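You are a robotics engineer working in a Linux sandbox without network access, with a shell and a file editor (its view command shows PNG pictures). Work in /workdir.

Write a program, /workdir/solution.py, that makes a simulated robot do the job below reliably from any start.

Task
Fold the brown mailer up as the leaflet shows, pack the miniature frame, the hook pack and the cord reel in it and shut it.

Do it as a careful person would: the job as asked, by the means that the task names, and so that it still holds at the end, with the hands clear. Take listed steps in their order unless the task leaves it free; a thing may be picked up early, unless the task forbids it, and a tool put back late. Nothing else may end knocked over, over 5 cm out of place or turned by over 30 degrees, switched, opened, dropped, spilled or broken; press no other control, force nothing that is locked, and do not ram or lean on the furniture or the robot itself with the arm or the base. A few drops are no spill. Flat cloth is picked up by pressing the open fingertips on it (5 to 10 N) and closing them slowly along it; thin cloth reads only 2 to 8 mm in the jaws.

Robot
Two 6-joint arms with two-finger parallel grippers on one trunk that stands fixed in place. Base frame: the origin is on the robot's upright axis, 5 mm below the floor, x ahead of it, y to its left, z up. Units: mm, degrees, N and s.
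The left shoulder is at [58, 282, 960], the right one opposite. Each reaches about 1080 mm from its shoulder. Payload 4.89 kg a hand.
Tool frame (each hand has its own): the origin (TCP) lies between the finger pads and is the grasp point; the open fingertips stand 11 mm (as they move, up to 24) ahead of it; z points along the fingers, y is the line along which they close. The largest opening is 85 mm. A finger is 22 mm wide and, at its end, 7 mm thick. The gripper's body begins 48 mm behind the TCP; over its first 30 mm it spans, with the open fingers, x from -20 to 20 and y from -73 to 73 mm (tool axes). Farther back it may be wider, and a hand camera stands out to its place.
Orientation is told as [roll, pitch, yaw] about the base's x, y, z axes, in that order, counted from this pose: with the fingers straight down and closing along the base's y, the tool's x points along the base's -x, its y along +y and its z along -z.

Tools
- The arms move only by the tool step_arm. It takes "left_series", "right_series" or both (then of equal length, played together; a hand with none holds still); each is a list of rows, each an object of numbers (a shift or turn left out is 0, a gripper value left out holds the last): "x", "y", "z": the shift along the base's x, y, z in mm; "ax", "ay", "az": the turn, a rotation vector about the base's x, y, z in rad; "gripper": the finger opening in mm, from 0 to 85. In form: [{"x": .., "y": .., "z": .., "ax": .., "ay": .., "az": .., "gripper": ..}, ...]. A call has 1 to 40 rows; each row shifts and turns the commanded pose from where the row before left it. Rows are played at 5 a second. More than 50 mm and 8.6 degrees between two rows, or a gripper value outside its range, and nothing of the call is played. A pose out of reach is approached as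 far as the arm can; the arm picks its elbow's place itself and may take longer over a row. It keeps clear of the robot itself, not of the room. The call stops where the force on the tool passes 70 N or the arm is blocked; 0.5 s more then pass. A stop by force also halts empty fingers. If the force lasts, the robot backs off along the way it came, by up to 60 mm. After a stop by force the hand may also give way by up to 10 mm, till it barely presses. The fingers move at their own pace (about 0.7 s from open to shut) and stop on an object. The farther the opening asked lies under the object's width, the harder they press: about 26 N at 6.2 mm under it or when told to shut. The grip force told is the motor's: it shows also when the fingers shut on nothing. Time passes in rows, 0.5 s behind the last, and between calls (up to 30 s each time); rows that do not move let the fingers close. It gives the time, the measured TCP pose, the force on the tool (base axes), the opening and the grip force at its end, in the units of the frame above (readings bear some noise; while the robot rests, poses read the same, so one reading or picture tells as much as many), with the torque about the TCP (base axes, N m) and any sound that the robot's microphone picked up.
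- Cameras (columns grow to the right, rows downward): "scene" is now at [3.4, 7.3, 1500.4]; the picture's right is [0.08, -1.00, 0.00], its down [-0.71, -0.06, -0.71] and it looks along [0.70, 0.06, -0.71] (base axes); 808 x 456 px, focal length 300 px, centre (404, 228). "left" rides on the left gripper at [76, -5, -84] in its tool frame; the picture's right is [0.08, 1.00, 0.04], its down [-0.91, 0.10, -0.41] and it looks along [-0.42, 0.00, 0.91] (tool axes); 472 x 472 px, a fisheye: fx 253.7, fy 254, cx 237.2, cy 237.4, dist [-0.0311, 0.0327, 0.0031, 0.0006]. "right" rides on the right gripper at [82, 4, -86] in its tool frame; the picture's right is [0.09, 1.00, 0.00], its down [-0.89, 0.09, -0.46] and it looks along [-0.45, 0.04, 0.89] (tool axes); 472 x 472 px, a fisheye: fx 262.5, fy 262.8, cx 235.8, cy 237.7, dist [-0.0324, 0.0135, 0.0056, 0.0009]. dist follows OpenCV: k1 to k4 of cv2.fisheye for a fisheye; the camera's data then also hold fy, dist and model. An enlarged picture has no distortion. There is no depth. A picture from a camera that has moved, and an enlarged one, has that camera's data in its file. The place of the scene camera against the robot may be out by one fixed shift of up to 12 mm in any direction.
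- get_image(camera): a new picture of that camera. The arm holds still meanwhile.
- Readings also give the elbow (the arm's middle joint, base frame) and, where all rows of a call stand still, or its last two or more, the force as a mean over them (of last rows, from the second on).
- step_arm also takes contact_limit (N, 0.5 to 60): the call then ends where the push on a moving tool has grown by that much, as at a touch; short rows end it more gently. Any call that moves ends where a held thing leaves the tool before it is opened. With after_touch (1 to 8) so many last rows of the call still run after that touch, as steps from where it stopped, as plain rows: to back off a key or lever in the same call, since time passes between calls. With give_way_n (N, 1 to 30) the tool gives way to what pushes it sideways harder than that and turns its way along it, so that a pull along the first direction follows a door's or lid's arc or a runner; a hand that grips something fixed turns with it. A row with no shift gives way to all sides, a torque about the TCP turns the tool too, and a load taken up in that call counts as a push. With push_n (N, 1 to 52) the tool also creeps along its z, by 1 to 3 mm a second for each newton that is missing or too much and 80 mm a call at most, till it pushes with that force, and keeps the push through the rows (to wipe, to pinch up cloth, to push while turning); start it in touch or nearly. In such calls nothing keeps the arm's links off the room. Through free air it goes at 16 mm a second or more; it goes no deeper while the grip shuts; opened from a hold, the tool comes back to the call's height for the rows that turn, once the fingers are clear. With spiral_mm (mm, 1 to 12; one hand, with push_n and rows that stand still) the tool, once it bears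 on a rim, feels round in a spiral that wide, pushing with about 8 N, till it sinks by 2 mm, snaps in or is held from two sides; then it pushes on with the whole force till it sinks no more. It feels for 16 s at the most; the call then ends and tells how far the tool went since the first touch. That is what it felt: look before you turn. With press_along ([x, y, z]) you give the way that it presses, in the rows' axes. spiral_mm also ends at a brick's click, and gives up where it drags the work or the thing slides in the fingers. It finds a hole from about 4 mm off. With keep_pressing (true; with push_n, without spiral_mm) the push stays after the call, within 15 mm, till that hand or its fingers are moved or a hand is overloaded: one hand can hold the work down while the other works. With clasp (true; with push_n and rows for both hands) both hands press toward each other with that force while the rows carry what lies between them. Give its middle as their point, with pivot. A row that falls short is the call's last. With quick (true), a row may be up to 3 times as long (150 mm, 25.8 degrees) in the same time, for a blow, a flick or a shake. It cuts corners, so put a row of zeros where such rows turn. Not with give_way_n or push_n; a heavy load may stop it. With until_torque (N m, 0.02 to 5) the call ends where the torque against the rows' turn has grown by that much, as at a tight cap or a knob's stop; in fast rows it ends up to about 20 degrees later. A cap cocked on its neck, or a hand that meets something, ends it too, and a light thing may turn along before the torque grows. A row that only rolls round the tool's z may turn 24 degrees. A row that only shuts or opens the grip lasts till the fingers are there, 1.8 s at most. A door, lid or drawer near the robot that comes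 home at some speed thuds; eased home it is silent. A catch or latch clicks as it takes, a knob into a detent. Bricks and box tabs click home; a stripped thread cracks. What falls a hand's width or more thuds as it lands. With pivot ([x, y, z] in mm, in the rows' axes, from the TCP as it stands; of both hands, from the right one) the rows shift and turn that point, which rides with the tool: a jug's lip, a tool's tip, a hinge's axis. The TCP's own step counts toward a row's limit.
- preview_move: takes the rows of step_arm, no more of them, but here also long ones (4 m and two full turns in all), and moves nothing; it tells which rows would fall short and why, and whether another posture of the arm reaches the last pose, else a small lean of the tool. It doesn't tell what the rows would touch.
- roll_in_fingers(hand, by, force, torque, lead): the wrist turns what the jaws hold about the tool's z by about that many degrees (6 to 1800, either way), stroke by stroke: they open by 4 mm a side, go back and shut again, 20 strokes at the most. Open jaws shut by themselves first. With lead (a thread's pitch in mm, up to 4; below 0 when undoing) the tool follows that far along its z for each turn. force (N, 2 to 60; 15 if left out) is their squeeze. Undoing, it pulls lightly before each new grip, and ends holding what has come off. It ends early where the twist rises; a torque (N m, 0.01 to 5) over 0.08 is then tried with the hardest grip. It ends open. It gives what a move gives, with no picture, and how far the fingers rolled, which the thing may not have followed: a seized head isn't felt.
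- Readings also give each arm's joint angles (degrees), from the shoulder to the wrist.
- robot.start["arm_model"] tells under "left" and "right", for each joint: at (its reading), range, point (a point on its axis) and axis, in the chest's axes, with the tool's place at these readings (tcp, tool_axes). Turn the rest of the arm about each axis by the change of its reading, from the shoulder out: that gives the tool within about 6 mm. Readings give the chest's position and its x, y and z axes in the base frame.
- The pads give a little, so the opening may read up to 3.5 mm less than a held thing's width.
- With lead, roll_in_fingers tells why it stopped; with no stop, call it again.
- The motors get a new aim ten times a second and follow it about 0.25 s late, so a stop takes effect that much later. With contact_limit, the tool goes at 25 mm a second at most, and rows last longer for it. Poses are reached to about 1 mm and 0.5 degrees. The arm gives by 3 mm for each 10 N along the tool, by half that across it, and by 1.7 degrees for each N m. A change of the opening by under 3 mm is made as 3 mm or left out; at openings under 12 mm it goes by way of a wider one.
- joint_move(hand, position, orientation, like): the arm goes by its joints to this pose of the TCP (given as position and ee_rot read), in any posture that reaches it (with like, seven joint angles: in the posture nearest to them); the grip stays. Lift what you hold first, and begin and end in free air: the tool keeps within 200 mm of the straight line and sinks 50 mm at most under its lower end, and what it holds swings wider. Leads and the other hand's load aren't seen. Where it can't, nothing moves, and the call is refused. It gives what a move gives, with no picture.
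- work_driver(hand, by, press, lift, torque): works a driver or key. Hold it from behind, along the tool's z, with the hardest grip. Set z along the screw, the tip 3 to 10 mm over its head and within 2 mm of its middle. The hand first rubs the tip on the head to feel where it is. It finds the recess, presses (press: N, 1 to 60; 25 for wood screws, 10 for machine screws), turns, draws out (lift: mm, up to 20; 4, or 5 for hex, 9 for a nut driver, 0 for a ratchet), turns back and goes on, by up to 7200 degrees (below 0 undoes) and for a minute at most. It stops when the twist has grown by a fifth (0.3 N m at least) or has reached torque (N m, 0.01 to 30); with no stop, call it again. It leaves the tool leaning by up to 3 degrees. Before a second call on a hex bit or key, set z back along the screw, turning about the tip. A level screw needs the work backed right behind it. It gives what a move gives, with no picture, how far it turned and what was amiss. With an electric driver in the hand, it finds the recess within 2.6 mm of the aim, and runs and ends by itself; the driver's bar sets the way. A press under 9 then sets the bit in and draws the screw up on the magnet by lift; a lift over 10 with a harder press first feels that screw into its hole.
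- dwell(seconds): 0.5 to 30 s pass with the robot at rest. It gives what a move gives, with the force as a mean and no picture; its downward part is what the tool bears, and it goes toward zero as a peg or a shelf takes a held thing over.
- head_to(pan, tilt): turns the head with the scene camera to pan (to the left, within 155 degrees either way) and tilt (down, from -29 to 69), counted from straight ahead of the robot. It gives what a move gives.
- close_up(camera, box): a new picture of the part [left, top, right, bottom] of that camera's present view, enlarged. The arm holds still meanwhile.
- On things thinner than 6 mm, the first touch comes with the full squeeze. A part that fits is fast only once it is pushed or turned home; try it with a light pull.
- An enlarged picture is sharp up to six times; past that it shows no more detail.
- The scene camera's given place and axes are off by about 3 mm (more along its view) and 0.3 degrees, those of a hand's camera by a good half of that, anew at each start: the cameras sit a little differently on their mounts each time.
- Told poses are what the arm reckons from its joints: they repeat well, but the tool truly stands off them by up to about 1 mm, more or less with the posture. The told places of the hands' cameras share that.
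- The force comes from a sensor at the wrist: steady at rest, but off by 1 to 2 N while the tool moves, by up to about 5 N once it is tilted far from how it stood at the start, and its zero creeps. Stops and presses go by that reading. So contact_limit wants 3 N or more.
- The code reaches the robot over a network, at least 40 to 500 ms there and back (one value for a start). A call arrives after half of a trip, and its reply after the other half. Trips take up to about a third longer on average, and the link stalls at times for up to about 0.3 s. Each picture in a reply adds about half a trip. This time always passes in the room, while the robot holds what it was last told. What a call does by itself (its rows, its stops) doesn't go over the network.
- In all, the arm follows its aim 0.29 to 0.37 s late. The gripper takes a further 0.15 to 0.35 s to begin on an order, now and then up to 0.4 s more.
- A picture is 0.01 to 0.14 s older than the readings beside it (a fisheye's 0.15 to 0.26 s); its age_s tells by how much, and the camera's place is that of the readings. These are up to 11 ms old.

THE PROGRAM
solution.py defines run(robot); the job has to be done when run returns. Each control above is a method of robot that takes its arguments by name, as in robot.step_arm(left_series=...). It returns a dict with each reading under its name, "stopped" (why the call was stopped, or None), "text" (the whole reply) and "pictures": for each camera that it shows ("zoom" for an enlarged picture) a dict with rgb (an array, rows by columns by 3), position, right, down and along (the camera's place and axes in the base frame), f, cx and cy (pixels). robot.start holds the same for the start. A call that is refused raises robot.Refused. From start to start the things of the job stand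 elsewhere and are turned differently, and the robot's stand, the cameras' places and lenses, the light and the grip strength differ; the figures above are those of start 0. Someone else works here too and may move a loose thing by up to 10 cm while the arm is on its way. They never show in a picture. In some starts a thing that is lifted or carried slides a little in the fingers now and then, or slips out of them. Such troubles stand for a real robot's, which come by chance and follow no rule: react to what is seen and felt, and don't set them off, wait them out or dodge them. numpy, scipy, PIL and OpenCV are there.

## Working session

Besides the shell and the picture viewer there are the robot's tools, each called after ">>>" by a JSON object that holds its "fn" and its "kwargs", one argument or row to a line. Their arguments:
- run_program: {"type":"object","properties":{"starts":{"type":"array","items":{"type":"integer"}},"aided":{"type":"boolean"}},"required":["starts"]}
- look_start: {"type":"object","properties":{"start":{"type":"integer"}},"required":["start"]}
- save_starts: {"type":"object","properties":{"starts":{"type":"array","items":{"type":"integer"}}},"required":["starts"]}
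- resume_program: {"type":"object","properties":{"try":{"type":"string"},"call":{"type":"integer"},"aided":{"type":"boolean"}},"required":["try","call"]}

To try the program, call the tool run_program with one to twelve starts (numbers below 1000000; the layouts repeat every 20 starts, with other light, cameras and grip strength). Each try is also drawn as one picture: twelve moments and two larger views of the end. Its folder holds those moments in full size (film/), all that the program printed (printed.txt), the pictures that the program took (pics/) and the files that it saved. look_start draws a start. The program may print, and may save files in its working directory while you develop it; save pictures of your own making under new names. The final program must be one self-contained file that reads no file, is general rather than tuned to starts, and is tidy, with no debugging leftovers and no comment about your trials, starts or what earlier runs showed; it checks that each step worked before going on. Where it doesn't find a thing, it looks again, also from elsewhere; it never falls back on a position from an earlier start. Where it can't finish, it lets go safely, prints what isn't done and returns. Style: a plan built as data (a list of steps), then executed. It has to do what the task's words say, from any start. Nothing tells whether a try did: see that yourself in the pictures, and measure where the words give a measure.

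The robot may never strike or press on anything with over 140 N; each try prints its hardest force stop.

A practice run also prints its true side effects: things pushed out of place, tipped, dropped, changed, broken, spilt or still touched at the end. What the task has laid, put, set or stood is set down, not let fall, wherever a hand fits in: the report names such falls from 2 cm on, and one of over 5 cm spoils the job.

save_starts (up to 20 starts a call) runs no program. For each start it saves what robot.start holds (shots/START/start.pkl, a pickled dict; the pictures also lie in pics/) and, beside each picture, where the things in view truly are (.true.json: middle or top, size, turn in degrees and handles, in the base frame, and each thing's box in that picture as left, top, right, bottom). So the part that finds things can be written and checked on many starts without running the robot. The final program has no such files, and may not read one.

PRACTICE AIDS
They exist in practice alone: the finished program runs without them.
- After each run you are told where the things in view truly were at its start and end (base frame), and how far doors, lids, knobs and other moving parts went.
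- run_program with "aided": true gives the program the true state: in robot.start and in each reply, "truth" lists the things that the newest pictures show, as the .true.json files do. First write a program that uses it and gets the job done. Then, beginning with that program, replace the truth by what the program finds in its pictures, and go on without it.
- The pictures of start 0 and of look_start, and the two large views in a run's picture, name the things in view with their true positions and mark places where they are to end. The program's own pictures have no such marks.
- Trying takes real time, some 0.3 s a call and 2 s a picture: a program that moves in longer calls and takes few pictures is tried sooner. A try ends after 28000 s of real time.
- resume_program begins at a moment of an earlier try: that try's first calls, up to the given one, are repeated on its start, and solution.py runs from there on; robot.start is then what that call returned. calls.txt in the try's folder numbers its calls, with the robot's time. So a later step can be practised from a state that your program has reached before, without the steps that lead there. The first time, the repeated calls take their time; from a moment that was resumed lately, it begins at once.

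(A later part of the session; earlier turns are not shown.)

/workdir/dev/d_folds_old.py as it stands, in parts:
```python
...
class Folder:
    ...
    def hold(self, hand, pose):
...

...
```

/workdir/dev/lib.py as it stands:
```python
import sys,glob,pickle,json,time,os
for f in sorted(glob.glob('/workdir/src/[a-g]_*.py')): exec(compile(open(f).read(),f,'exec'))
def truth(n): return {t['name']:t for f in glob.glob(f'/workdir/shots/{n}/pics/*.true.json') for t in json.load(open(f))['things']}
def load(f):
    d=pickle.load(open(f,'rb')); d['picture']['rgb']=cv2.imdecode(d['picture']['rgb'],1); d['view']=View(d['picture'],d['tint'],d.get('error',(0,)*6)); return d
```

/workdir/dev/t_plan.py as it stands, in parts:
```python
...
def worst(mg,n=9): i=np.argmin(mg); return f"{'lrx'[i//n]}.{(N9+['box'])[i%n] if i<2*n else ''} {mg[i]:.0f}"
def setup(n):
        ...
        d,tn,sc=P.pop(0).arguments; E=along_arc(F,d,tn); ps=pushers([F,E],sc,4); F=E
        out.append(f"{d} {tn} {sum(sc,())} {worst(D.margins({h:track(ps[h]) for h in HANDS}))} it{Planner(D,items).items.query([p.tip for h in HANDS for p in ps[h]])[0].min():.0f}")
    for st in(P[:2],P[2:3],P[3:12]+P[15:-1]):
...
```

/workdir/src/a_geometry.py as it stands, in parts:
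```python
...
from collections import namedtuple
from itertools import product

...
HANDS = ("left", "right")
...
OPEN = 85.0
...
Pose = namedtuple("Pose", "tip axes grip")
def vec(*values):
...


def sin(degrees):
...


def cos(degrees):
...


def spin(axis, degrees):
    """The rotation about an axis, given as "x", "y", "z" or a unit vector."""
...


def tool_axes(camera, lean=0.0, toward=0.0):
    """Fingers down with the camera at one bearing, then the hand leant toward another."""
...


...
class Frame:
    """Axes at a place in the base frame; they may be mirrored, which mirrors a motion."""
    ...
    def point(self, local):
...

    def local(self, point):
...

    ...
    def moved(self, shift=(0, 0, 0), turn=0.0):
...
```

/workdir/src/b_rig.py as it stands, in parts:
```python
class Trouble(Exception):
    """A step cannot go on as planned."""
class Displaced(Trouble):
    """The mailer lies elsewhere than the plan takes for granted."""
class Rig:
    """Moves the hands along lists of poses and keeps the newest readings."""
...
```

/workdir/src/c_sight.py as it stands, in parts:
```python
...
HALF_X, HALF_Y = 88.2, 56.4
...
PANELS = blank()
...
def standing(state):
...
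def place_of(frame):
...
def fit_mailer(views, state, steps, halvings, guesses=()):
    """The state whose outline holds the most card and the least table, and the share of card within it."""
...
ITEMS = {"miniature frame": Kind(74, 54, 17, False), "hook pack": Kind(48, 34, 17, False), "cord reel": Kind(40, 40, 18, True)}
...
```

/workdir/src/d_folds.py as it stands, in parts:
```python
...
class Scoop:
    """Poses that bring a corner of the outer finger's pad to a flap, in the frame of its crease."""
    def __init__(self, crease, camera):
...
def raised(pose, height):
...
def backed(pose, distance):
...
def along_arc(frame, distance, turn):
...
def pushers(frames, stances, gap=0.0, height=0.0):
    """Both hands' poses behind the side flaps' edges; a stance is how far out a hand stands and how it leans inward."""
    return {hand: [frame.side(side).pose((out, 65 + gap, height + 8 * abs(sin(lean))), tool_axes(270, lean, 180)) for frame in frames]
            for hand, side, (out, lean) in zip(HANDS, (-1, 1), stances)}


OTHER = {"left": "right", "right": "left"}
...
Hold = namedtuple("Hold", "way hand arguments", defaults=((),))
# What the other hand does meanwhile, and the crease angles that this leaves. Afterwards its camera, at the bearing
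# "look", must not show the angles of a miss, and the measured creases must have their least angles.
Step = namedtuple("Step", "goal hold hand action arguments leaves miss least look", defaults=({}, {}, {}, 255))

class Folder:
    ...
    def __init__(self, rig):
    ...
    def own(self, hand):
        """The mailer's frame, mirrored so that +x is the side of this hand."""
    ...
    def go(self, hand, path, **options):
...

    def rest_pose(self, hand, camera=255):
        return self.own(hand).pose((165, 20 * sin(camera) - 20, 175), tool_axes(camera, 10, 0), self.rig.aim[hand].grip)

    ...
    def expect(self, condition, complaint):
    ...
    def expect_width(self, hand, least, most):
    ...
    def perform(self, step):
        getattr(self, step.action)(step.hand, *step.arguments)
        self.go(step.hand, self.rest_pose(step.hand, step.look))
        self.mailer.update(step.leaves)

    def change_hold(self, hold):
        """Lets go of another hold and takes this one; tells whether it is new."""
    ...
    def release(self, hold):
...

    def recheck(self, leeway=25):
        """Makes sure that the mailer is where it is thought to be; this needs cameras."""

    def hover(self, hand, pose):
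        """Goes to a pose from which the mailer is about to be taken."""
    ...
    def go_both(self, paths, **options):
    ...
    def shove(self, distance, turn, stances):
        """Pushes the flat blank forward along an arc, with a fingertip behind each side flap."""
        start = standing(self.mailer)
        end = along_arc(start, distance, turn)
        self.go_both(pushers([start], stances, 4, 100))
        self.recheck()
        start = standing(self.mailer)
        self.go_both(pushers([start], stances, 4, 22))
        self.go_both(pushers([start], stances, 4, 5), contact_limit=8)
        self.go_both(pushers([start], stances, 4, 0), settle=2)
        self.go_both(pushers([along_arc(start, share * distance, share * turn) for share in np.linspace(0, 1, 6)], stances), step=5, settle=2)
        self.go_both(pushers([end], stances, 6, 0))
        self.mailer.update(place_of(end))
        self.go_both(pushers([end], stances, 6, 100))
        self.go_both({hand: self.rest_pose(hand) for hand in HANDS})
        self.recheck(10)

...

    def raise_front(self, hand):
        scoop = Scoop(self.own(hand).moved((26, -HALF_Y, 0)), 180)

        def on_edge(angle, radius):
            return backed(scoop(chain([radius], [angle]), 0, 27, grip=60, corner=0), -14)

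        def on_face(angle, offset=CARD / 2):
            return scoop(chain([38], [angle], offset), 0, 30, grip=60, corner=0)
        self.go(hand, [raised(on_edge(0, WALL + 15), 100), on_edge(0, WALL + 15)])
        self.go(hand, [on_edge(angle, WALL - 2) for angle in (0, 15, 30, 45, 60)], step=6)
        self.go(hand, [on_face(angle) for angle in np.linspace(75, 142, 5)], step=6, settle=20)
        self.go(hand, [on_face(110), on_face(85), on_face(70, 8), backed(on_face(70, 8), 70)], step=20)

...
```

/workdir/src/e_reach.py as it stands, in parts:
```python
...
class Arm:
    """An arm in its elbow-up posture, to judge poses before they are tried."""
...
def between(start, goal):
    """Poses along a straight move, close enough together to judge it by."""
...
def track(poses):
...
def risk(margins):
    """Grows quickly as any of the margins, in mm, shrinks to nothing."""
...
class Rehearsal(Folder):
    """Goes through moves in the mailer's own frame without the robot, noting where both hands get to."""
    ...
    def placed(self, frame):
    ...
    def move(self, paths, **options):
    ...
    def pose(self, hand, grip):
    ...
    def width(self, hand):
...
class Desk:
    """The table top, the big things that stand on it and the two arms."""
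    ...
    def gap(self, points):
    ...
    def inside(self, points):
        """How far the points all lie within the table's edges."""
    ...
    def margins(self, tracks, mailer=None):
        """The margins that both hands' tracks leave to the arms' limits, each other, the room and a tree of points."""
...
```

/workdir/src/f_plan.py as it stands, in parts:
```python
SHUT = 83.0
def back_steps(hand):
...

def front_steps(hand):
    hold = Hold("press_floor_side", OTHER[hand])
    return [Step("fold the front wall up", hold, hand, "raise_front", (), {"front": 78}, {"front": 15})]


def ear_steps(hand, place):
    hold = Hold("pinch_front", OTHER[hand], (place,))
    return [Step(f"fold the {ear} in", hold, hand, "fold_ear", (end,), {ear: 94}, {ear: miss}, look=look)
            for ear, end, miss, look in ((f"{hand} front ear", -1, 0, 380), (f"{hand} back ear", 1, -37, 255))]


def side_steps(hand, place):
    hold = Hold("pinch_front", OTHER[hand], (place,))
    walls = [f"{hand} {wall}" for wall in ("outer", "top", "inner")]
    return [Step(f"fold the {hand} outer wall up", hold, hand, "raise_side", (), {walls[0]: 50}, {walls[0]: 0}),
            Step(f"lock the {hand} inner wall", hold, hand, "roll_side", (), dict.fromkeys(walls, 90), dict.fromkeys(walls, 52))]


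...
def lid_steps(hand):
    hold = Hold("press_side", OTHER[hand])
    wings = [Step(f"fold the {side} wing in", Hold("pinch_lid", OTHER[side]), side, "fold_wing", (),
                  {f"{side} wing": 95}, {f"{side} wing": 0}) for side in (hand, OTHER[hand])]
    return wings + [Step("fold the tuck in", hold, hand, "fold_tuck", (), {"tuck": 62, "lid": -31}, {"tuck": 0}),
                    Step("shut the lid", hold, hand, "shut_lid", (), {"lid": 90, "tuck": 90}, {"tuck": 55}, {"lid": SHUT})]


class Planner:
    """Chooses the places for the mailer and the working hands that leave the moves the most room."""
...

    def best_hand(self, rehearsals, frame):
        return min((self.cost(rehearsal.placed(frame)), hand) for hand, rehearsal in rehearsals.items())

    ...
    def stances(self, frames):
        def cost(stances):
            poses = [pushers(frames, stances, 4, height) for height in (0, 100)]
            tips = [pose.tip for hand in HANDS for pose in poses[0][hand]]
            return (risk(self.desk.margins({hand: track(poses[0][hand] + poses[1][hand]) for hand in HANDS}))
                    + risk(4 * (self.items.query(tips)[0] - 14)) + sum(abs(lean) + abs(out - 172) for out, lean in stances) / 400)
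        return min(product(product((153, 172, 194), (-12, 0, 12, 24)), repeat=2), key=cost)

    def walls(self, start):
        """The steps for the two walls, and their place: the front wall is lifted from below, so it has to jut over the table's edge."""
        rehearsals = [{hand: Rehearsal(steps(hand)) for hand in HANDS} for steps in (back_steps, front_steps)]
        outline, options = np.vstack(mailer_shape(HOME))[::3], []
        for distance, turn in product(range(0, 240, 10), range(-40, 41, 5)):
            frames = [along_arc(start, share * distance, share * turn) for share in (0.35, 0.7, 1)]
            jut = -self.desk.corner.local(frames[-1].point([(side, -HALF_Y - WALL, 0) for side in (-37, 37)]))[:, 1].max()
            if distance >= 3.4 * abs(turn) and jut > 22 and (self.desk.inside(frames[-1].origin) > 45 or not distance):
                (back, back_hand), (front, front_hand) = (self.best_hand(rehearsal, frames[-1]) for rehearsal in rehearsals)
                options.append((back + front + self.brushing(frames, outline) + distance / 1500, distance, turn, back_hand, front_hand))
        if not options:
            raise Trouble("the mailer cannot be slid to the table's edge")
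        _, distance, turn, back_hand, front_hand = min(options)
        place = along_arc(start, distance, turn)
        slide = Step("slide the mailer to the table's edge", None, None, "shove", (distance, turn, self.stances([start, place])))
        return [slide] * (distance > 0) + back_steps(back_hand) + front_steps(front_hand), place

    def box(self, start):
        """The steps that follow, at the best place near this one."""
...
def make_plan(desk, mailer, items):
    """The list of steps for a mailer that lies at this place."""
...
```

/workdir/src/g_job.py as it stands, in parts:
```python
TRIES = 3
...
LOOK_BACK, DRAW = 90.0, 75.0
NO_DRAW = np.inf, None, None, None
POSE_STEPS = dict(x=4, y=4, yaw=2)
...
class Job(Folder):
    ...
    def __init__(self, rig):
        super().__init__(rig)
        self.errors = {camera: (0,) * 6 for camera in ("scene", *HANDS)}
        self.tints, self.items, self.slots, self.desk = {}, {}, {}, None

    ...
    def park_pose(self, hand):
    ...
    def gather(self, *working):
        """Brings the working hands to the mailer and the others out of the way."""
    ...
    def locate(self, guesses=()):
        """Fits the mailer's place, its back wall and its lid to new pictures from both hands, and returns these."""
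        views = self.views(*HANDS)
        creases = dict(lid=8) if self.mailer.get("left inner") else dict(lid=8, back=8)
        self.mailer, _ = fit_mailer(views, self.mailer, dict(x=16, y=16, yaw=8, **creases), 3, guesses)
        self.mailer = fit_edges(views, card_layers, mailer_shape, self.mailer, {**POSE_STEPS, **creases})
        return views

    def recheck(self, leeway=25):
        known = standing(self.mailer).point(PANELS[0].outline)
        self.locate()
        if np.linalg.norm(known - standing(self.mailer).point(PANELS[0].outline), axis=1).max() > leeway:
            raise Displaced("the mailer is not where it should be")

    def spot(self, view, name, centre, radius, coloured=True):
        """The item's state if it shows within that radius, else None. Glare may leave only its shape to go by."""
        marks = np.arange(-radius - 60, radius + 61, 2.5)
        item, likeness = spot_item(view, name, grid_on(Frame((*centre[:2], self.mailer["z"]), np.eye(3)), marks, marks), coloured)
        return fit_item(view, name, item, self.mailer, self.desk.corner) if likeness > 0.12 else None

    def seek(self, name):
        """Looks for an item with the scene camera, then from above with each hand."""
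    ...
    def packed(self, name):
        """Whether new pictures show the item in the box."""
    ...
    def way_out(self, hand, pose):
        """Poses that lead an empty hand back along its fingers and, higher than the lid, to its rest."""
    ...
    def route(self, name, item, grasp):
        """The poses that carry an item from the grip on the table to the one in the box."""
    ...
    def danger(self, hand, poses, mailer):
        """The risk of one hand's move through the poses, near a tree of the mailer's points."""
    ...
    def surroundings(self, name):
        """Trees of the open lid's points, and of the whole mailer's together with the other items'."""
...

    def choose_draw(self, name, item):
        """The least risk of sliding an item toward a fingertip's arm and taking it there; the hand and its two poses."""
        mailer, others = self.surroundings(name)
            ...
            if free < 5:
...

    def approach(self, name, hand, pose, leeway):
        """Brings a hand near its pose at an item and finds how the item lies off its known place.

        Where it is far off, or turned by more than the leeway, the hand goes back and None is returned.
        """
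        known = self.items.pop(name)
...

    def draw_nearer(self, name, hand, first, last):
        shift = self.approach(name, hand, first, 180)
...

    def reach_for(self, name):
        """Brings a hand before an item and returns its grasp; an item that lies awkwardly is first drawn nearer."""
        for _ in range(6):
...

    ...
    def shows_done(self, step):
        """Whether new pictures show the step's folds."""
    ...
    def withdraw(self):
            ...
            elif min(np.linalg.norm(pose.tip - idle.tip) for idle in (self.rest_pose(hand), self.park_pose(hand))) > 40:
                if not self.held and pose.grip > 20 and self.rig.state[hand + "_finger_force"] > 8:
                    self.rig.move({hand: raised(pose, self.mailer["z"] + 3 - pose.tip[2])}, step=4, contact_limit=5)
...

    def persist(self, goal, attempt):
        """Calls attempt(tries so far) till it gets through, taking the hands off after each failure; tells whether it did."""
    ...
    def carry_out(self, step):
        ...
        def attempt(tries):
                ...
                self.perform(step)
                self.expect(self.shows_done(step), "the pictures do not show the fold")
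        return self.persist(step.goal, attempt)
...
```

```bash
cd /workdir && python3 - <<'P'
p='src/d_folds.py'; s=open(p).read()
s=s.replace('''    """Both hands' poses behind the side flaps' edges; a stance is how far out a hand stands and how it leans inward."""
    return {hand: [frame.side(side).pose((out, 65 + gap, height + 8 * abs(sin(lean))), tool_axes(270, lean, 180)) for frame in frames]
            for hand, side, (out, lean) in zip(HANDS, (-1, 1), stances)}''','''    """Both hands' poses behind the blank; a stance is a point on its rear edges and the hand's inward lean."""
    return {hand: [frame.side(side).pose((x, y + 11 + gap, height + 8 * abs(sin(lean))), tool_axes(270, lean, 180)) for frame in frames]
            for hand, side, ((x, y), lean) in zip(HANDS, (-1, 1), stances)}''')
s=s.replace('''with a fingertip behind each side flap."""
        start = standing(self.mailer)
        end = along_arc(start, distance, turn)
        self.go_both(pushers([start], stances, 4, 100))
        self.recheck()
        start = standing(self.mailer)
        self.go_both(pushers([start], stances, 4, 22))
''','''with a fingertip on each side."""
        start = standing(self.mailer)
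        end = along_arc(start, distance, turn)
        self.go_both(pushers([start], stances, 4, 100))
        self.go_both(pushers([start], stances, 4, 25))
        self.recheck()
''')
s=s.replace('''    def rest_pose(self, hand, camera=255):
        return self.own(hand).pose((165, 20 * sin(camera) - 20, 175), tool_axes(camera, 10, 0), self.rig.aim[hand].grip)''','''    def rest_pose(self, hand, camera=255, lean=10, height=175):
        return self.own(hand).pose((165, 20 * sin(camera) - 20, height), tool_axes(camera, lean, 0), self.rig.aim[hand].grip)''')
s=s.replace("self.rest_pose(step.hand, step.look)","self.rest_pose(step.hand, *step.look)")
s=s.replace('''Afterwards its camera, at the bearing
# "look", must not''','''Afterwards its camera, in the rest pose
# that "look" gives, must not''').replace("defaults=({}, {}, {}, 255))","defaults=({}, {}, {}, ()))")
s=s.replace('''    def raise_front(self, hand):
        scoop = Scoop(self.own(hand).moved((26, -HALF_Y, 0)), 180)''','''    def raise_front(self, hand, camera):
        scoop = Scoop(self.own(hand).moved((26, -HALF_Y, 0)), camera)''')
s=s.replace("def recheck(self, leeway=25):","def recheck(self, leeway=20):")
open(p,'w').write(s)

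p='src/f_plan.py'; s=open(p).read()
s=s.replace('def front_steps(hand):','def front_steps(hand, camera):').replace('"raise_front", (),','"raise_front", (camera,),')
s=s.replace('-1, 0, 380), (f"{hand} back ear", 1, -37, 255))','-1, 0, (380,)), (f"{hand} back ear", 1, -37, ()))')
s=s.replace('''"roll_side", (), dict.fromkeys(walls, 90),''','''"roll_side", (), dict.fromkeys(walls + ["back"], 90),''')
s=s.replace('''{"tuck": 55}, {"lid": SHUT})]''','''{"lid": 30, "tuck": 55}, {"lid": SHUT}, (270, 38, 65))]''')
s=s.replace('''    def best_hand(self, rehearsals, frame):
        return min((self.cost(rehearsal.placed(frame)), hand) for hand, rehearsal in rehearsals.items())''','''    def best_way(self, rehearsals, frame):
        return min((self.cost(rehearsal.placed(frame)), way) for way, rehearsal in rehearsals.items())''').replace('best_hand','best_way')
s=s.replace('''sum(abs(lean) + abs(out - 172) for out, lean in stances) / 400)
        return min(product(product((153, 172, 194), (-12, 0, 12, 24)), repeat=2), key=cost)''','''sum(abs(lean) + abs(x - 172) + y for (x, y), lean in stances) / 400)
        return min(product(product(((153, 54), (172, 54), (192, 54), (102, 209)), (0, 12, 24)), repeat=2), key=cost)''')
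s=s.replace('''        rehearsals = [{hand: Rehearsal(steps(hand)) for hand in HANDS} for steps in (back_steps, front_steps)]
''','''        rehearsals = ({hand: Rehearsal(back_steps(hand)) for hand in HANDS},
                      {way: Rehearsal(front_steps(*way)) for way in product(HANDS, (180, 360))})
''').replace('front_steps(front_hand)','front_steps(*front_way)').replace('front_hand','front_way')
open(p,'w').write(s)

p='src/g_job.py'; s=open(p).read()
s=s.replace('''    def recheck(self, leeway=25):
        known = standing(self.mailer).point(PANELS[0].outline)
        self.locate()
''','''    def recheck(self, leeway=20, guesses=()):
        known = standing(self.mailer).point(PANELS[0].outline)
        views = self.locate(guesses)
''').replace('''            raise Displaced("the mailer is not where it should be")
''','''            raise Displaced("the mailer is not where it should be")
        return views
''')
s=s.replace('''        self.mailer, _ = fit_mailer(views, self.mailer, dict(x=16, y=16, yaw=8, **creases), 3, guesses)''','''        moved = [dict(x=self.mailer["x"] + x, y=self.mailer["y"] + y) for x, y in product(range(-90, 91, 45), repeat=2)]
        self.mailer, _ = fit_mailer(views, self.mailer, dict(x=16, y=16, yaw=8, **creases), 3, [*guesses, *moved])''')
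a=s.index('    def choose_draw('); b=s.index('    def approach(')
s=s[:a]+'''    def choose_shift(self, name, item):
        """The least risk of first setting an item nearer and taking it from there; the hand and its two poses."""
        mailer, others = self.surroundings(name)
        grips = []
        for hand, turn, lean in product(HANDS, range(0, 360, 45 if ITEMS[name].round else 90), (15, 32, -15, -30, -42, -54)):
            grip = grip_on(name, item, turn, lean)
            if grip.grip < 60:
                grips.append((self.danger(hand, self.way_out(hand, grip)[::-1] + [grip], mailer) + self.crowding(grip, others) + abs(lean) / 300, hand, grip))
        options = []
        for toward, distance, turn in product(range(90, 271, 30), (70, 140), (0,) if ITEMS[name].round else (-40, 0, 40)):
            shift = distance * vec(cos(toward), sin(toward), 0)
            trail = standing(item).point((0, 0, 10)) + np.outer((0.4, 0.7, 1), shift)
            if min(others.query(trail)[0].min(), self.desk.gap(trail).min(), self.desk.inside(trail)) < item["length"] / 2 + 10:
                continue
            ways = []
            for cost, hand, first in sorted(grips, key=lambda grip: grip[0])[:3]:
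                last = Pose(first.tip + shift, spin("z", turn) @ first.axes, first.grip)
                ways.append((cost + self.danger(hand, [first, last] + self.way_out(hand, last), mailer) + self.crowding(last, others), hand, first, last))
            cost, *way = min(ways, key=lambda way: way[0])
            if cost < min((option[0] for option in options), default=6):
                after, _ = self.choose_grasp(name, {**item, "x": trail[-1, 0], "y": trail[-1, 1], "yaw": item["yaw"] + turn})
                options.append((cost + min(after, 1 + after / 3), *way))
        return min(options, key=lambda option: option[0], default=NO_SHIFT)

'''+s[b:]
a=s.index('    def draw_nearer('); b=s.index('    def reach_for(')
s=s[:a]+'''    def take(self, name, hand, grip):
        """Closes the jaws on an item; returns how wide it is."""
        span = grip.grip + SQUEEZE
        wide = grip._replace(grip=min(span + 18, OPEN))
        self.go(hand, backed(wide, 32))
        self.expect(not self.go(hand, wide, contact_limit=8), f"the fingers met something on their way round the {name}")
        self.go(hand, grip, settle=3)
        self.expect_width(hand, span - 7, span + 6)
        return self.rig.width(hand) + 1

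    def set_nearer(self, name, hand, first, last):
        known = standing(self.items[name])
        if not self.approach(name, hand, first):
            return
        item = self.items.pop(name)
        first = standing(item).pose(known.local(first.tip), known.axes.T @ first.axes, first.grip)
        span = self.take(name, hand, first)
        self.go(hand, [raised(first, 5), raised(last, 5), last], step=12, holding=True)
        free = last._replace(grip=span + 14)
        self.go(hand, [free] * 4 + self.way_out(hand, free))
        self.items[name] = {**item, **place_of(Frame(last.tip, last.axes @ first.axes.T @ standing(item).axes))}

'''+s[b:]
s=s.replace('''is first drawn nearer."""''','''is first set nearer."""')
s=s.replace('''            draw_cost, *draw = self.choose_draw(name, self.items[name]) if cost > 0.9 else NO_DRAW
            if draw_cost < cost:
                self.draw_nearer(name, *draw)''','''            shift_cost, *shift = self.choose_shift(name, self.items[name]) if cost > 0.9 else NO_SHIFT
            if shift_cost < cost:
                self.set_nearer(name, *shift)''').replace("grasp)[0], 15) is not None:","grasp)[0]):").replace("NO_DRAW","NO_SHIFT")
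s=s.replace('''    def approach(self, name, hand, pose, leeway):
        """Brings a hand near its pose at an item and finds how the item lies off its known place.

        Where it is far off, or turned by more than the leeway, the hand goes back and None is returned.
        """''','''    def approach(self, name, hand, pose):
        """Brings a hand near its pose at an item and looks again; tells whether the item lies about as it was thought to."""''')
s=s.replace('''        shift = standing(item).origin - standing(known).origin
        if np.linalg.norm(shift) < 20 and abs(turn) < leeway:
            return shift
        self.go(hand, self.way_out(hand, pose))
        return None''','''        unmoved = np.linalg.norm(standing(item).origin - standing(known).origin) < 20 and abs(turn) < 15
        if not unmoved:
            self.go(hand, self.way_out(hand, pose))
        return unmoved''')
a=s.index('        grip = self.route(name, item, grasp)[0]\n        wide'); b=s.index('        *way, down')
s=s[:a]+'''        grip = self.route(name, item, grasp)[0]
        item["width"] = self.take(name, hand, grip)
'''+s[b:]
s=s.replace('''        height, bearing, camera = 4 + 11 * abs(sin(lean)), item["yaw"] + grasp.turn, 270 if lean > 0 else 90
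        grip = Pose(standing(item).point((0, 0, height)), tool_axes(bearing, lean, bearing), item["width"] - 9)
        (x, y, _), (across, deep)''','''        grip, camera = grip_on(name, item, grasp.turn, lean), 270 if lean > 0 else 90
        (x, y, height), (across, deep)''')
s=s.replace('''            fingers = np.array([route[0].tip + side * (item["width"] / 2 + 12) * route[0].axes[:, 1] for side in (-1, 1)])
            near = min(others.query(fingers)[0].min(), self.desk.gap(fingers).min()) - 10
''','').replace("+ risk([8 * wall, 3 * near]) +","+ self.crowding(route[0], others) + risk([8 * wall]) +")
s=s.replace('''    def choose_grasp(''','''    def crowding(self, grip, others):
        """The risk that the open fingers meet something beside an item."""
        fingers = np.array([grip.tip + side * (grip.grip / 2 + 16) * grip.axes[:, 1] for side in (-1, 1)])
        return risk([3 * min(others.query(fingers)[0].min(), self.desk.gap(fingers).min()) - 30])

    def choose_grasp(''')
s=s.replace('''

class Job(Folder):''','''

def grip_on(name, item, turn, lean):
    """The pose that grips an item across its width or, at a turn of 90 degrees, its length."""
    span = item["length" if turn % 180 and not ITEMS[name].round else "width"]
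    return standing(item).pose((0, 0, 4 + 10 * abs(sin(lean))), tool_axes(turn, lean, turn), span - SQUEEZE)


class Job(Folder):''')
s=s.replace("LOOK_BACK, DRAW = 90.0, 75.0","LOOK_BACK, SQUEEZE = 90.0, 9.0")
s=s.replace('''        views = self.locate([{crease: angle} for crease in step.least for angle in range(-30, 91, 15)])''','''        self.go(step.hand, self.rest_pose(step.hand, *step.look))
        views = self.recheck(guesses=[{crease: angle} for crease in step.least for angle in range(-30, 91, 15)])''')
a=s.index('    def persist(')
s=s[:a]+'''    def carry_out(self, step, again):
        """Does one step and checks it. At a second try, a fold that proves to be done is left alone."""
        if self.change_hold(step.hold) and step.hold:
            self.recheck()
        if not step.hand:
            return getattr(self, step.action)(*step.arguments)
        before = {crease: self.mailer.get(crease, 0) for crease in step.miss if not step.least}
        try:
            if not (again and step.least and self.shows_done(step)):
                self.perform(step)
                self.expect(self.shows_done(step), "the pictures do not show the fold")
        except Trouble:
            self.mailer.update(before)
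            raise


def run(robot):
    job = Job(Rig(robot))
    plan, done, failures, outdated = [SURVEY], [], [], True
    while plan and failures.count(plan[0].goal) < TRIES:
        try:
            if outdated and done:
                plan, outdated = make_plan(job.desk, job.mailer, job.items, done), False
            job.carry_out(plan[0], plan[0].goal in failures)
            done.append(plan[0].goal)
            plan = plan if outdated else plan[1:]
        except (Trouble, robot.Refused) as trouble:
            print(f"Trying to {plan[0].goal}: {trouble}")
            failures.append(plan[0].goal)
            outdated |= isinstance(trouble, Displaced)
            job.withdraw()
    if plan:
        print("The mailer is not finished. Not done: " + ", ".join(step.goal for step in plan) + ".")
'''
a=s.index('    def withdraw('); b=s.index('    def carry_out(')
s=s[:a]+'''    def retreat(self, hand):
        """Takes a hand off whatever it touches; an item that it still holds is set down first."""
        self.rig.aim[hand] = pose = self.rig.pose(hand)
        if self.held and hand == self.held.hand:
            self.release(self.held)
        elif min(np.linalg.norm(pose.tip - idle.tip) for idle in (self.rest_pose(hand), self.park_pose(hand))) > 40:
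            if not self.held and pose.grip > 20 and self.rig.state[hand + "_finger_force"] > 8:
                self.rig.move({hand: raised(pose, self.mailer["z"] + 3 - pose.tip[2])}, step=4, contact_limit=5)
            self.rig.move({hand: self.rig.aim[hand]._replace(grip=min(pose.grip + 14, OPEN))}, settle=3)
            self.go(hand, self.way_out(hand, backed(self.rig.aim[hand], -90)), step=25)

    def withdraw(self):
        """Takes both hands off the work, the holding one last."""
        for hand in sorted(HANDS, key=lambda hand: bool(self.held) and hand == self.held.hand):
            try:
                self.retreat(hand)
            except (Trouble, self.rig.robot.Refused) as trouble:
                print(f"Taking the {hand} hand off: {trouble}")

'''+s[b:]
s=s.replace("self.desk.arms[hand]","self.arms[hand]").replace("self.desk.arms[grasp.hand]","self.arms[grasp.hand]").replace("        arm = Arm(self.rig.robot.start, hand)\n","        arm = self.arms[hand]\n")
s=s.replace('''        self.errors = {camera''','''        self.arms = {hand: Arm(rig.robot.start, hand) for hand in HANDS}
        self.errors = {camera''',1).replace("Desk(self.rig.robot.start,","Desk(self.arms,")
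open(p,'w').write(s)
p='src/e_reach.py'; s=open(p).read()
s=s.replace('''    def __init__(self, start, corner, obstacles):
        self.arms = {hand: Arm(start, hand) for hand in HANDS}
        self.corner = corner''','''    def __init__(self, arms, corner, obstacles):
        self.arms, self.corner = arms, corner''')
open(p,'w').write(s)
p='src/f_plan.py'; s=open(p).read()
a=s.index('def make_plan(')
s=s[:a]+'''def make_plan(desk, mailer, items, done):
    """The list of the steps that are still to do, for a mailer that lies at this place."""
    planner = Planner(desk, items)
    steps, place = ([], standing(mailer)) if mailer.get("front") else planner.walls(standing(mailer))
    return [step for step in steps + planner.box(place) if step.goal not in done or step.action == "shove"]
'''
s=s.replace('SHUT = 83.0\n','SHUT = 83.0\nSURVEY = Step("survey the table and plan the work", None, None, "survey", ())\n')
open(p,'w').write(s)

p='dev/t_plan.py'; s=open(p).read()
s=s.replace("Desk(S,C,","Desk({h:Arm(S,h) for h in HANDS},C,").replace("make_plan(D,s,items)","make_plan(D,s,items,[])").replace("choose_draw","choose_shift")
s=s.replace("items[k].update(zip('xy',l.tip));","o+=f' {h[0]}{np.degrees(np.arccos(-f.axes[2,2])):.0f}'; items[k].update(place_of(Frame(l.tip,l.axes@f.axes.T@standing(items[k]).axes)));")
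s=s.replace('''out.append(f"{st[-1].hand[0]} ''','''out.append(f"{st[-1].hand[0]}{st[-1].arguments or ''} ''').replace("{sum(sc,())}","{[(a[0],b) for a,b in sc]}")
open(p,'w').write(s)
P
cd dev; K=1 timeout 570 bash p.sh
```

```text
0 6 l8L 0.1 | l-32L 15.0 >1.5 (3s) l-32L 0.8 l.box -10 | l8L 0.5
1 3 l8L 0.1 | r15R 0.4 | r30R 0.4
22 2 l8L 0.2 | r30R 39.4 >3.4 (3s) l8L 5.2 >0.8 (3s) l8L 0.4 | r8R 0.2
23 4 l30L 0.9 >1.3 (1s) l.obst 17 | r-22O 8.7 >1.9 (4s) r22O 1.7 >1.6 (4s) l15O 1.2 l.box 2 | r22L 1.7 >1.9 (8s) r.box -0
4 6 l8L 0.1 | l-32L 1.4 >1.3 (3s) l22L 0.8 l.box -2 | l22L 1.0 >0.6 (8s) l15L 0.1
5 6 l8L 0.6 | l8L 0.7 | r22L 1.6 >0.7 (12s) r15R 0.2
6 4 l8L 0.1 | r22R 0.4 | r8L 0.1
7 6 l8L 0.1 | l-22L 3.0 >1.6 (2s) r8R 0.8 r.box 3 | r8R 0.6
8 6 r8L 1.0 >77.6 (1s) r.box 9 | r8R 0.1 | r15R 0.1
9 6 l8L 0.1 | r8R 0.3 | r22L 1.3 >1.1 (7s) r15R 0.4
10 5 l8R 0.2 | r15R 0.3 | r-12R 0.2
11 6 l8R 1.2 >0.8 (3s) l8R 0.6 | l8L 0.1 | l22L 0.5
12 6 l8L 0.1 | l15L 0.6 | l22L 4.3 >2.3 (7s) l8L 0.7 l.box -1
13 5 l8L 1.0 >0.6 (2s) l8L 0.3 | r15R 0.5 | r-12R 0.1
14 4 l-22L 0.4 | r22L 0.7 r.box -2 | r8R 0.2
15 7 l-22L 0.4 | r8R 0.1 | r22R 0.1
36 4 l-22O 1.5 >0.5 (2s) r8R 0.2 | r-32R 0.4 | l8R 0.1
17 6 l8L 0.1 | r15R 1.5 >1.0 (2s) r15R 0.6 | r8R 0.5
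18 2 r8R 0.1 | r8R 0.3 | r8R 0.1
19 6 l8L 0.1 | r8R 0.1 | r15R 0.3  File "<stdin>", line 245
    s=s.replace('''out.append(f"{st[-1].hand[0]} ''','''out.append(f"{st[-1].hand[0]}{st[-1].arguments or ''} ''').replace("{sum(sc,())}","{[(a[0],b) for a,b in sc]}")
                                                                                                              ^
SyntaxError: unterminated triple-quoted string literal (detected at line 246)
```

```bash
ls -t /tmp/bash_jobs.*/ | head -3; d=$(ls -td /tmp/bash_jobs.*/* | sed -n 2p); ls -la $d; grep -l "choose_shift" -r /tmp/bash_jobs.* /tmp/*.sh 2>/dev/null | head
```

```text
5d820413306b
total 128
drwxr-xr-x  8 agent agent  4096 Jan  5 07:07 .
drwxr-xr-x 22 root  root   4096 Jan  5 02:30 ..
drwxr-xr-x  2 agent agent  4096 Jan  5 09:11 dev
-rw-r--r--  1 agent agent     0 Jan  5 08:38 log.txt
drwxr-xr-x  2 agent agent  4096 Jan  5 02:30 pics
drwxr-xr-x 61 agent agent  4096 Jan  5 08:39 runs
drwxr-xr-x 43 agent agent  4096 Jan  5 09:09 shots
-rw-r--r--  1 agent agent 85917 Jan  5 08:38 solution.py
drwxr-xr-x  2 agent agent  4096 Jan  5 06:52 src
drwxr-xr-x  3 agent agent  4096 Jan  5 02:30 start0
```

```bash
cd /workdir && cat > /tmp/e1.py <<'P'
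p='src/d_folds.py'; s=open(p).read()
def R(a,b):
    global s
    assert a in s,a
    s=s.replace(a,b)
R('''behind the side flaps' edges; a stance is how far out a hand stands and how it leans inward.''','''behind the blank; a stance is a point on its rear edges and the hand's inward lean.''')
R("pose((out, 65 + gap,","pose((x, y + 11 + gap,"); R("(out, lean) in zip","((x, y), lean) in zip")
R("with a fingertip behind each side flap.","with a fingertip on each side.")
R('''        self.recheck()
        start = standing(self.mailer)
        self.go_both(pushers([start], stances, 4, 22))
''','''        self.go_both(pushers([start], stances, 4, 25))
        self.recheck()
        start = standing(self.mailer)
''')
R("camera=255):","camera=255, lean=10, height=175):"); R("- 20, 175), tool_axes(camera, 10, 0)","- 20, height), tool_axes(camera, lean, 0)")
R("self.rest_pose(step.hand, step.look)","self.rest_pose(step.hand, *step.look)")
R('''at the bearing
# "look", must not''','''in the rest pose
# that "look" gives, must not'''); R("defaults=({}, {}, {}, 255))","defaults=({}, {}, {}, ()))")
R("def raise_front(self, hand):","def raise_front(self, hand, camera):"); R("moved((26, -HALF_Y, 0)), 180)","moved((26, -HALF_Y, 0)), camera)")
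R("leeway=25","leeway=20")
open(p,'w').write(s)
p='src/f_plan.py'; s=open(p).read()
R('def front_steps(hand):','def front_steps(hand, camera):'); R('"raise_front", (),','"raise_front", (camera,),')
R('-1, 0, 380), (f"{hand} back ear", 1, -37, 255))','-1, 0, (380,)), (f"{hand} back ear", 1, -37, ()))')
R('"roll_side", (), dict.fromkeys(walls, 90),','"roll_side", (), dict.fromkeys(walls + ["back"], 90),')
R('{"tuck": 55}, {"lid": SHUT})]','{"lid": 30, "tuck": 55}, {"lid": SHUT}, (270, 38, 65))]')
R("hand) for hand, rehearsal in rehearsals.items())","way) for way, rehearsal in rehearsals.items())"); R('best_hand','best_way')
R("abs(out - 172) for out, lean in stances","abs(x - 172) + y for (x, y), lean in stances")
R("product((153, 172, 194), (-12, 0, 12, 24))","product(((153, 54), (172, 54), (192, 54), (102, 209)), (0, 12, 24))")
R('''[{hand: Rehearsal(steps(hand)) for hand in HANDS} for steps in (back_steps, front_steps)]''','''({hand: Rehearsal(back_steps(hand)) for hand in HANDS},
                      {way: Rehearsal(front_steps(*way)) for way in product(HANDS, (180, 360))})''')
R('front_steps(front_hand)','front_steps(*front_way)'); R('front_hand','front_way')
s=s[:s.index('def make_plan(')]+'''def make_plan(desk, mailer, items, done):
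    """The list of the steps that are still to do, for a mailer that lies at this place."""
    planner = Planner(desk, items)
    steps, place = ([], standing(mailer)) if mailer.get("front") else planner.walls(standing(mailer))
    return [step for step in steps + planner.box(place) if step.goal not in done or step.action == "shove"]
'''
R('SHUT = 83.0\n','SHUT = 83.0\nSURVEY = Step("survey the table and plan the work", None, None, "survey", ())\n')
open(p,'w').write(s)
p='src/e_reach.py'; s=open(p).read()
R('''start, corner, obstacles):
        self.arms = {hand: Arm(start, hand) for hand in HANDS}
        self.corner = corner''','''arms, corner, obstacles):
        self.arms, self.corner = arms, corner''')
open(p,'w').write(s)
p='dev/t_plan.py'; s=open(p).read()
R("Desk(S,C,","Desk({h:Arm(S,h) for h in HANDS},C,"); R("make_plan(D,s,items)","make_plan(D,s,items,[])"); R("choose_draw","choose_shift")
R("items[k].update(zip('xy',l.tip));","o+=f' {h[0]}{np.degrees(np.arccos(-f.axes[2,2])):.0f}'; items[k].update(place_of(Frame(l.tip,l.axes@f.axes.T@standing(items[k]).axes)));")
R("{st[-1].hand[0]} ","{st[-1].hand[0]}{sum(st[-1].arguments)} "); R("{sum(sc,())}","{[(a[0],b) for a,b in sc]}")
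open(p,'w').write(s)
P
python3 /tmp/e1.py
cat > /tmp/e2.py <<'P'
p='src/g_job.py'; s=open(p).read()
def R(a,b):
    global s
    assert a in s,a
    s=s.replace(a,b)
def B(a,b,new):
    global s
    i=s.index(a); j=s.index(b,i) if b else len(s); s=s[:i]+new+s[j:]
B('    def recheck(','    def spot(','''    def recheck(self, leeway=20, guesses=()):
        known = standing(self.mailer).point(PANELS[0].outline)
        views = self.locate(guesses)
        if np.linalg.norm(known - standing(self.mailer).point(PANELS[0].outline), axis=1).max() > leeway:
            raise Displaced("the mailer is not where it should be")
        return views

''')
R('''        self.mailer, _ = fit_mailer(views, self.mailer, dict(x=16, y=16, yaw=8, **creases), 3, guesses)''','''        moved = [dict(x=self.mailer["x"] + x, y=self.mailer["y"] + y) for x, y in product(range(-90, 91, 45), repeat=2)]
        self.mailer, _ = fit_mailer(views, self.mailer, dict(x=16, y=16, yaw=8, **creases), 3, [*guesses, *moved])''')
B('    def choose_draw(','        *way, down','''    def choose_shift(self, name, item):
        """The least risk of first setting an item nearer and taking it from there; the hand and its two poses."""
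        mailer, others = self.surroundings(name)
        grips, options = [], [NO_SHIFT]
        for hand, turn, lean in product(HANDS, range(0, 360, 45 if ITEMS[name].round else 90), (15, 32, -15, -30, -42, -54)):
            grip = grip_on(name, item, turn, lean)
            if grip.grip < 60:
                cost = self.danger(hand, self.way_out(hand, grip)[::-1] + [grip], mailer) + self.crowding(grip, others)
                grips.append((cost + abs(lean) / 300, hand, grip))
        for toward, distance, turn in product(range(90, 271, 30), (70, 140), (0,) if ITEMS[name].round else (0, -40, 40)):
            shift = distance * vec(cos(toward), sin(toward), 0)
            trail = standing(item).point((0, 0, 10)) + np.outer((0.4, 0.7, 1), shift)
            if min(others.query(trail)[0].min(), self.desk.gap(trail).min(), self.desk.inside(trail)) < item["length"] / 2 + 10:
                continue
            ways = []
            for cost, hand, first in sorted(grips, key=COST)[:3]:
                last = Pose(first.tip + shift, spin("z", turn) @ first.axes, first.grip)
                cost += self.danger(hand, [first, last] + self.way_out(hand, last), mailer) + self.crowding(last, others)
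                ways.append((cost, hand, first, last))
            cost, *way = min(ways, key=COST)
            if cost < min(6, *map(COST, options)):
                after, _ = self.choose_grasp(name, {**item, "x": trail[-1, 0], "y": trail[-1, 1], "yaw": item["yaw"] + turn})
                options.append((cost + min(after, 1 + after / 3), *way))
        return min(options, key=COST)

    def approach(self, name, hand, pose):
        """Brings a hand near its pose at an item and looks again; tells whether the item lies about as it was thought to."""
        known = self.items.pop(name)
        self.gather(hand)
        self.locate()
        pose = pose._replace(grip=OPEN)
        self.go(hand, self.way_out(hand, pose)[::-1] + [backed(pose, LOOK_BACK)])
        view, = self.views(hand)
        item = self.spot(view, name, pose.tip, 130) or self.spot(view, name, pose.tip, 25, coloured=False)
        self.expect(item, f"the {name} is not where it was seen")
        turn = 0 if ITEMS[name].round else (item["yaw"] - known["yaw"] + 90) % 180 - 90
        self.items[name] = {**item, "yaw": known["yaw"] + turn}
        unmoved = np.linalg.norm(standing(item).origin - standing(known).origin) < 20 and abs(turn) < 15
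        if not unmoved:
            self.go(hand, self.way_out(hand, pose))
        return unmoved

    def take(self, name, hand, grip):
        """Closes the jaws on an item; returns how wide it is."""
        span = grip.grip + SQUEEZE
        wide = grip._replace(grip=min(span + 18, OPEN))
        self.go(hand, backed(wide, 32))
        self.expect(not self.go(hand, wide, contact_limit=8), f"the fingers met something on their way round the {name}")
        self.go(hand, grip, settle=3)
        self.expect_width(hand, span - 7, span + 6)
        return self.rig.width(hand) + 1

    def set_nearer(self, name, hand, first, last):
        known = standing(self.items[name])
        if not self.approach(name, hand, first):
            return
        item = self.items.pop(name)
        first = standing(item).pose(known.local(first.tip), known.axes.T @ first.axes, first.grip)
        free = last._replace(grip=self.take(name, hand, first) + 14)
        self.go(hand, [raised(first, 5), raised(last, 5), last], step=12, holding=True)
        self.go(hand, [free] * 4 + self.way_out(hand, free))
        self.items[name] = {**item, **place_of(Frame(last.tip, last.axes @ first.axes.T @ standing(item).axes))}

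    def reach_for(self, name):
        """Brings a hand before an item and returns its grasp; an item that lies awkwardly is first set nearer."""
        for _ in range(6):
            cost, grasp = self.choose_grasp(name, self.items[name])
            shift_cost, *shift = self.choose_shift(name, self.items[name]) if cost > 0.9 else NO_SHIFT
            if shift_cost < cost:
                self.set_nearer(name, *shift)
            elif cost > 3:
                break
            elif self.approach(name, grasp.hand, self.route(name, self.items[name], grasp)[0]):
                return grasp
        raise Trouble(f"the {name} cannot be reached without knocking something")

    def pack(self, name):
        if name not in self.items:
            self.gather(*HANDS)
            if self.packed(name):
                return
            self.items[name] = self.seek(name)
        grasp = self.reach_for(name)
        hand, item = grasp.hand, self.items.pop(name)
        grip = self.route(name, item, grasp)[0]
        item["width"] = self.take(name, hand, grip)
''')
R("NO_DRAW =","COST = itemgetter(0)\nNO_SHIFT =")
B('        height, bearing, camera =',', (across, deep)','''        grip, camera = grip_on(name, item, grasp.turn, lean), 270 if lean > 0 else 90
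        (x, y, height)''')
B('            fingers = np.array([route[0].tip','            wall = ','')
R("+ risk([8 * wall, 3 * near]) +","+ self.crowding(route[0], others) + risk([8 * wall]) +")
R('    def choose_grasp(','''    def crowding(self, grip, others):
        """The risk that the open fingers meet something beside an item."""
        fingers = np.array([grip.tip + side * (grip.grip / 2 + 16) * grip.axes[:, 1] for side in (-1, 1)])
        return risk([3 * min(others.query(fingers)[0].min(), self.desk.gap(fingers).min()) - 30])

    def choose_grasp(''')
R('class Job(Folder):','''def grip_on(name, item, turn, lean):
    """The pose that grips an item across its width or, at a turn of 90 degrees, its length."""
    span = item["length" if turn % 180 and not ITEMS[name].round else "width"]
    return standing(item).pose((0, 0, 4 + 10 * abs(sin(lean))), tool_axes(turn, lean, turn), span - SQUEEZE)


class Job(Folder):''')
R("LOOK_BACK, DRAW = 90.0, 75.0","LOOK_BACK, SQUEEZE = 90.0, 9.0")
R("        views = self.locate([{crease","        self.go(step.hand, self.rest_pose(step.hand, *step.look))\n        views = self.recheck(guesses=[{crease")
B('    def withdraw(',None,'''    def retreat(self, hand):
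        """Takes a hand off whatever it touches; an item that it still holds is set down first."""
        self.rig.aim[hand] = pose = self.rig.pose(hand)
        if self.held and hand == self.held.hand:
            self.release(self.held)
        elif min(np.linalg.norm(pose.tip - idle.tip) for idle in (self.rest_pose(hand), self.park_pose(hand))) > 40:
            if not self.held and pose.grip > 20 and self.rig.state[hand + "_finger_force"] > 8:
                self.rig.move({hand: raised(pose, self.mailer["z"] + 3 - pose.tip[2])}, step=4, contact_limit=5)
            self.rig.move({hand: self.rig.aim[hand]._replace(grip=min(pose.grip + 14, OPEN))}, settle=3)
            self.go(hand, self.way_out(hand, backed(self.rig.aim[hand], -90)), step=25)

    def withdraw(self):
        """Takes both hands off the work, the holding one last."""
        for hand in sorted(HANDS, key=lambda hand: bool(self.held) and hand == self.held.hand):
            try:
                self.retreat(hand)
            except (Trouble, self.rig.robot.Refused) as trouble:
                print(f"Taking the {hand} hand off: {trouble}")

    def carry_out(self, step, again):
        """Does one step and checks it. At another try, a fold that proves to be done is left alone."""
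        if self.change_hold(step.hold) and step.hold:
            self.recheck()
        before = {crease: self.mailer.get(crease, 0) for crease in step.miss if not step.least}
        try:
            if not step.hand:
                getattr(self, step.action)(*step.arguments)
            elif not (again and step.least and self.shows_done(step)):
                self.perform(step)
                self.expect(self.shows_done(step), "the pictures do not show the fold")
        except Trouble:
            self.mailer.update(before)
            raise


def run(robot):
    job = Job(Rig(robot))
    plan, done, failures, outdated = [SURVEY], [], [], True
    while plan and failures.count(plan[0].goal) < TRIES:
        try:
            if outdated and done:
                plan, outdated = make_plan(job.desk, job.mailer, job.items, done), False
            job.carry_out(plan[0], plan[0].goal in failures)
            done.append(plan[0].goal)
            plan = plan if outdated else plan[1:]
        except (Trouble, robot.Refused) as trouble:
            print(f"Trying to {plan[0].goal}: {trouble}")
            failures.append(plan[0].goal)
            outdated |= isinstance(trouble, Displaced)
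            job.withdraw()
    if plan:
        print("The mailer is not finished. Not done: " + ", ".join(step.goal for step in plan) + ".")
''')
R("self.desk.arms[","self.arms["); R("        arm = Arm(self.rig.robot.start, hand)\n","        arm = self.arms[hand]\n")
R("        self.errors = {camera: (0","        self.arms = {hand: Arm(rig.robot.start, hand) for hand in HANDS}\n        self.errors = {camera: (0"); R("Desk(self.rig.robot.start,","Desk(self.arms,")
open(p,'w').write(s)
P
python3 /tmp/e2.py && sed -i 's/^from itertools import product/from itertools import product\nfrom operator import itemgetter/' src/a_geometry.py && cd dev && K=1 timeout 570 bash p.sh
```

```text
0 7 l8L 0.1 | l-32L 15.0 >4.8 (4s) r15 l22L 0.3 | l15L 0.5
1 3 l8L 0.1 | r15R 0.4 | r30R 0.4
22 3 l8L 0.2 | r30R 39.4 >3.0 (3s) l32 l8L 1.3 >0.8 (8s) l15 l8L 0.4 | r8R 0.2
23 6 l30L 0.9 >1.0 (1s) l.obst 17 | r-22O 11.6 >1.3 (5s) l15 l8L 0.9 >0.9 (6s) l.box 3 | r22L 1.7 >1.6 (6s) l42 r15R 1.0 >1.3 (6s) r.box -2
4 6 l8L 0.1 | l-32L 1.4 >1.8 (2s) l.box -11 | l22L 1.0 >0.3 (4s) l32 l8L 0.1
5 7 l8L 0.6 | l15L 0.6 | r22L 1.6 >1.1 (8s) r54 r22R 0.1
6 5 l8L 0.1 | r22R 0.4 | r8L 0.1
7 6 l8L 0.1 | l-22L 3.0 >1.9 (2s) l15 l-22L 1.0 >0.8 (3s) l15 r8L 0.6 | r8R 0.6
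8 6 r8L 1.0 >0.7 (1s) r15 r22R 0.4 | r8R 0.1 | r15R 0.1
9 6 l8L 0.1 | r8R 0.2 | r22L 1.3 >3.2 (4s) r.box -2
10 6 l8R 0.2 | r15R 0.3 | r-12R 0.2
11 8 l8R 1.2 >1.7 (4s) l.obst 2 | l8L 0.1 | l22L 0.5
12 8 l8L 0.1 | l15L 0.6 | l22L 4.3 >1.2 (6s) l32 l-12L 0.5
13 5 l8L 1.0 >1.0 (2s) l.j6 9 | r15R 0.5 | r-12R 0.1
14 5 l-22L 0.4 | r22L 0.7 r.box -3 | r8R 0.2
15 8 l-22L 0.4 | r8R 0.1 | r22R 0.1
36 5 l-22O 1.6 >0.8 (3s) l30 r8R 0.1 | r-32R 0.4 | l8R 0.1
17 7 l8L 0.1 | r15R 1.5 >1.2 (1s) r15 r8R 0.8 r.box 3 | r8R 0.5
18 2 r8R 0.1 | r8R 0.3 | r8R 0.1
19 7 l8L 0.1 | r8R 0.1 | r15R 0.3
```

```bash
cd /workdir/dev && python3 - <<'P'
from t_plan import *
for n,k in((0,'hook pack'),(9,'cord reel'),(22,'hook pack')):
    j=setup(n); D=j.desk; P=make_plan(D,j.mailer,j.items,[]); j.mailer.update([q for q in P if q.hold and q.hold.arguments][0].hold.arguments[0])
    for q in P[:-8]: j.mailer.update(q.leaves)
    it=j.items[k]; m,o=j.surroundings(k); res=[]
    for h,t,l,r in product(HANDS,range(0,360,90 if k[0]=='h' else 45),(15,32,-15,-30,-42,-54),(0,-25,25)):
        g=grip_on(k,it,t,l); g=g._replace(axes=tool_axes(it['yaw']+t,l,it['yaw']+t+r)); rt=j.way_out(h,g)[::-1]+[g]
        mg=D.margins({h:track([p for q in zip(rt,rt[1:]) for p in between(*q)]),OTHER[h]:track([j.park_pose(OTHER[h])])},m)
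        m2=D.margins({h:track([g,backed(g,45),backed(g,90)]),OTHER[h]:track([j.park_pose(OTHER[h])])},m)
        res.append((round(risk(mg),1),h,t,l,r,worst(mg,10),worst(m2,10),round(j.crowding(g,o),1)))
    print(n,standing(j.mailer).local(standing(it).origin).round(),*sorted(res)[:4],*[q for q in sorted(res) if not q[4]][:3],sep='\n')
P
```

```text
0
[174. 343.   0.]
(np.float64(0.2), 'left', 90, 32, -25, 'l.obst 28', 'l.obst 28', np.float64(0.0))
(np.float64(0.2), 'left', 270, -30, -25, 'l.obst 28', 'l.obst 28', np.float64(0.0))
(np.float64(1.1), 'right', 0, -30, -25, 'r.obst 6', 'r.obst 6', np.float64(0.0))
(np.float64(1.5), 'left', 270, -30, 0, 'l.box 4', 'l.box 5', np.float64(0.0))
(np.float64(1.5), 'left', 270, -30, 0, 'l.box 4', 'l.box 5', np.float64(0.0))
(np.float64(3.6), 'right', 90, 15, 0, 'r.far -14', 'r.far -9', np.float64(0.0))
(np.float64(4.2), 'right', 270, -15, 0, 'r.far -14', 'r.far -9', np.float64(0.0))
9
[ 94. 388.   0.]
(np.float64(0.4), 'right', 135, 15, 25, 'r.obst 16', 'r.obst 16', np.float64(0.0))
(np.float64(0.7), 'left', 225, 32, -25, 'l.obst 16', 'l.obst 16', np.float64(0.0))
(np.float64(0.8), 'left', 180, 32, 25, 'l.far 14', 'l.far 14', np.float64(0.0))
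(np.float64(0.8), 'right', 180, 15, 25, 'r.obst 3', 'r.obst 3', np.float64(0.0))
(np.float64(1.1), 'right', 0, -30, 0, 'r.obst -2', 'r.obst -2', np.float64(0.0))
(np.float64(1.2), 'left', 180, 32, 0, 'l.obst -2', 'l.obst -2', np.float64(0.0))
(np.float64(1.2), 'right', 180, 32, 0, 'r.obst -2', 'r.obst -2', np.float64(0.0))
22
[ 92. 399.   0.]
(np.float64(0.3), 'left', 270, 32, 25, 'l.obst 21', 'l.obst 24', np.float64(0.0))
(np.float64(1.0), 'left', 270, 32, 0, 'l.obst 0', 'l.obst 0', np.float64(0.0))
(np.float64(1.9), 'left', 90, -42, 25, 'l.obst -8', 'l.obst -8', np.float64(0.0))
(np.float64(2.6), 'right', 90, -42, 25, 'r.obst -8', 'r.obst -8', np.float64(0.0))
(np.float64(1.0), 'left', 270, 32, 0, 'l.obst 0', 'l.obst 0', np.float64(0.0))
(np.float64(4.0), 'left', 90, -30, 0, 'l.obst -21', 'l.obst -21', np.float64(0.0))
(np.float64(4.0), 'left', 270, 15, 0, 'l.far -12', 'l.obst -6', np.float64(0.0))
```

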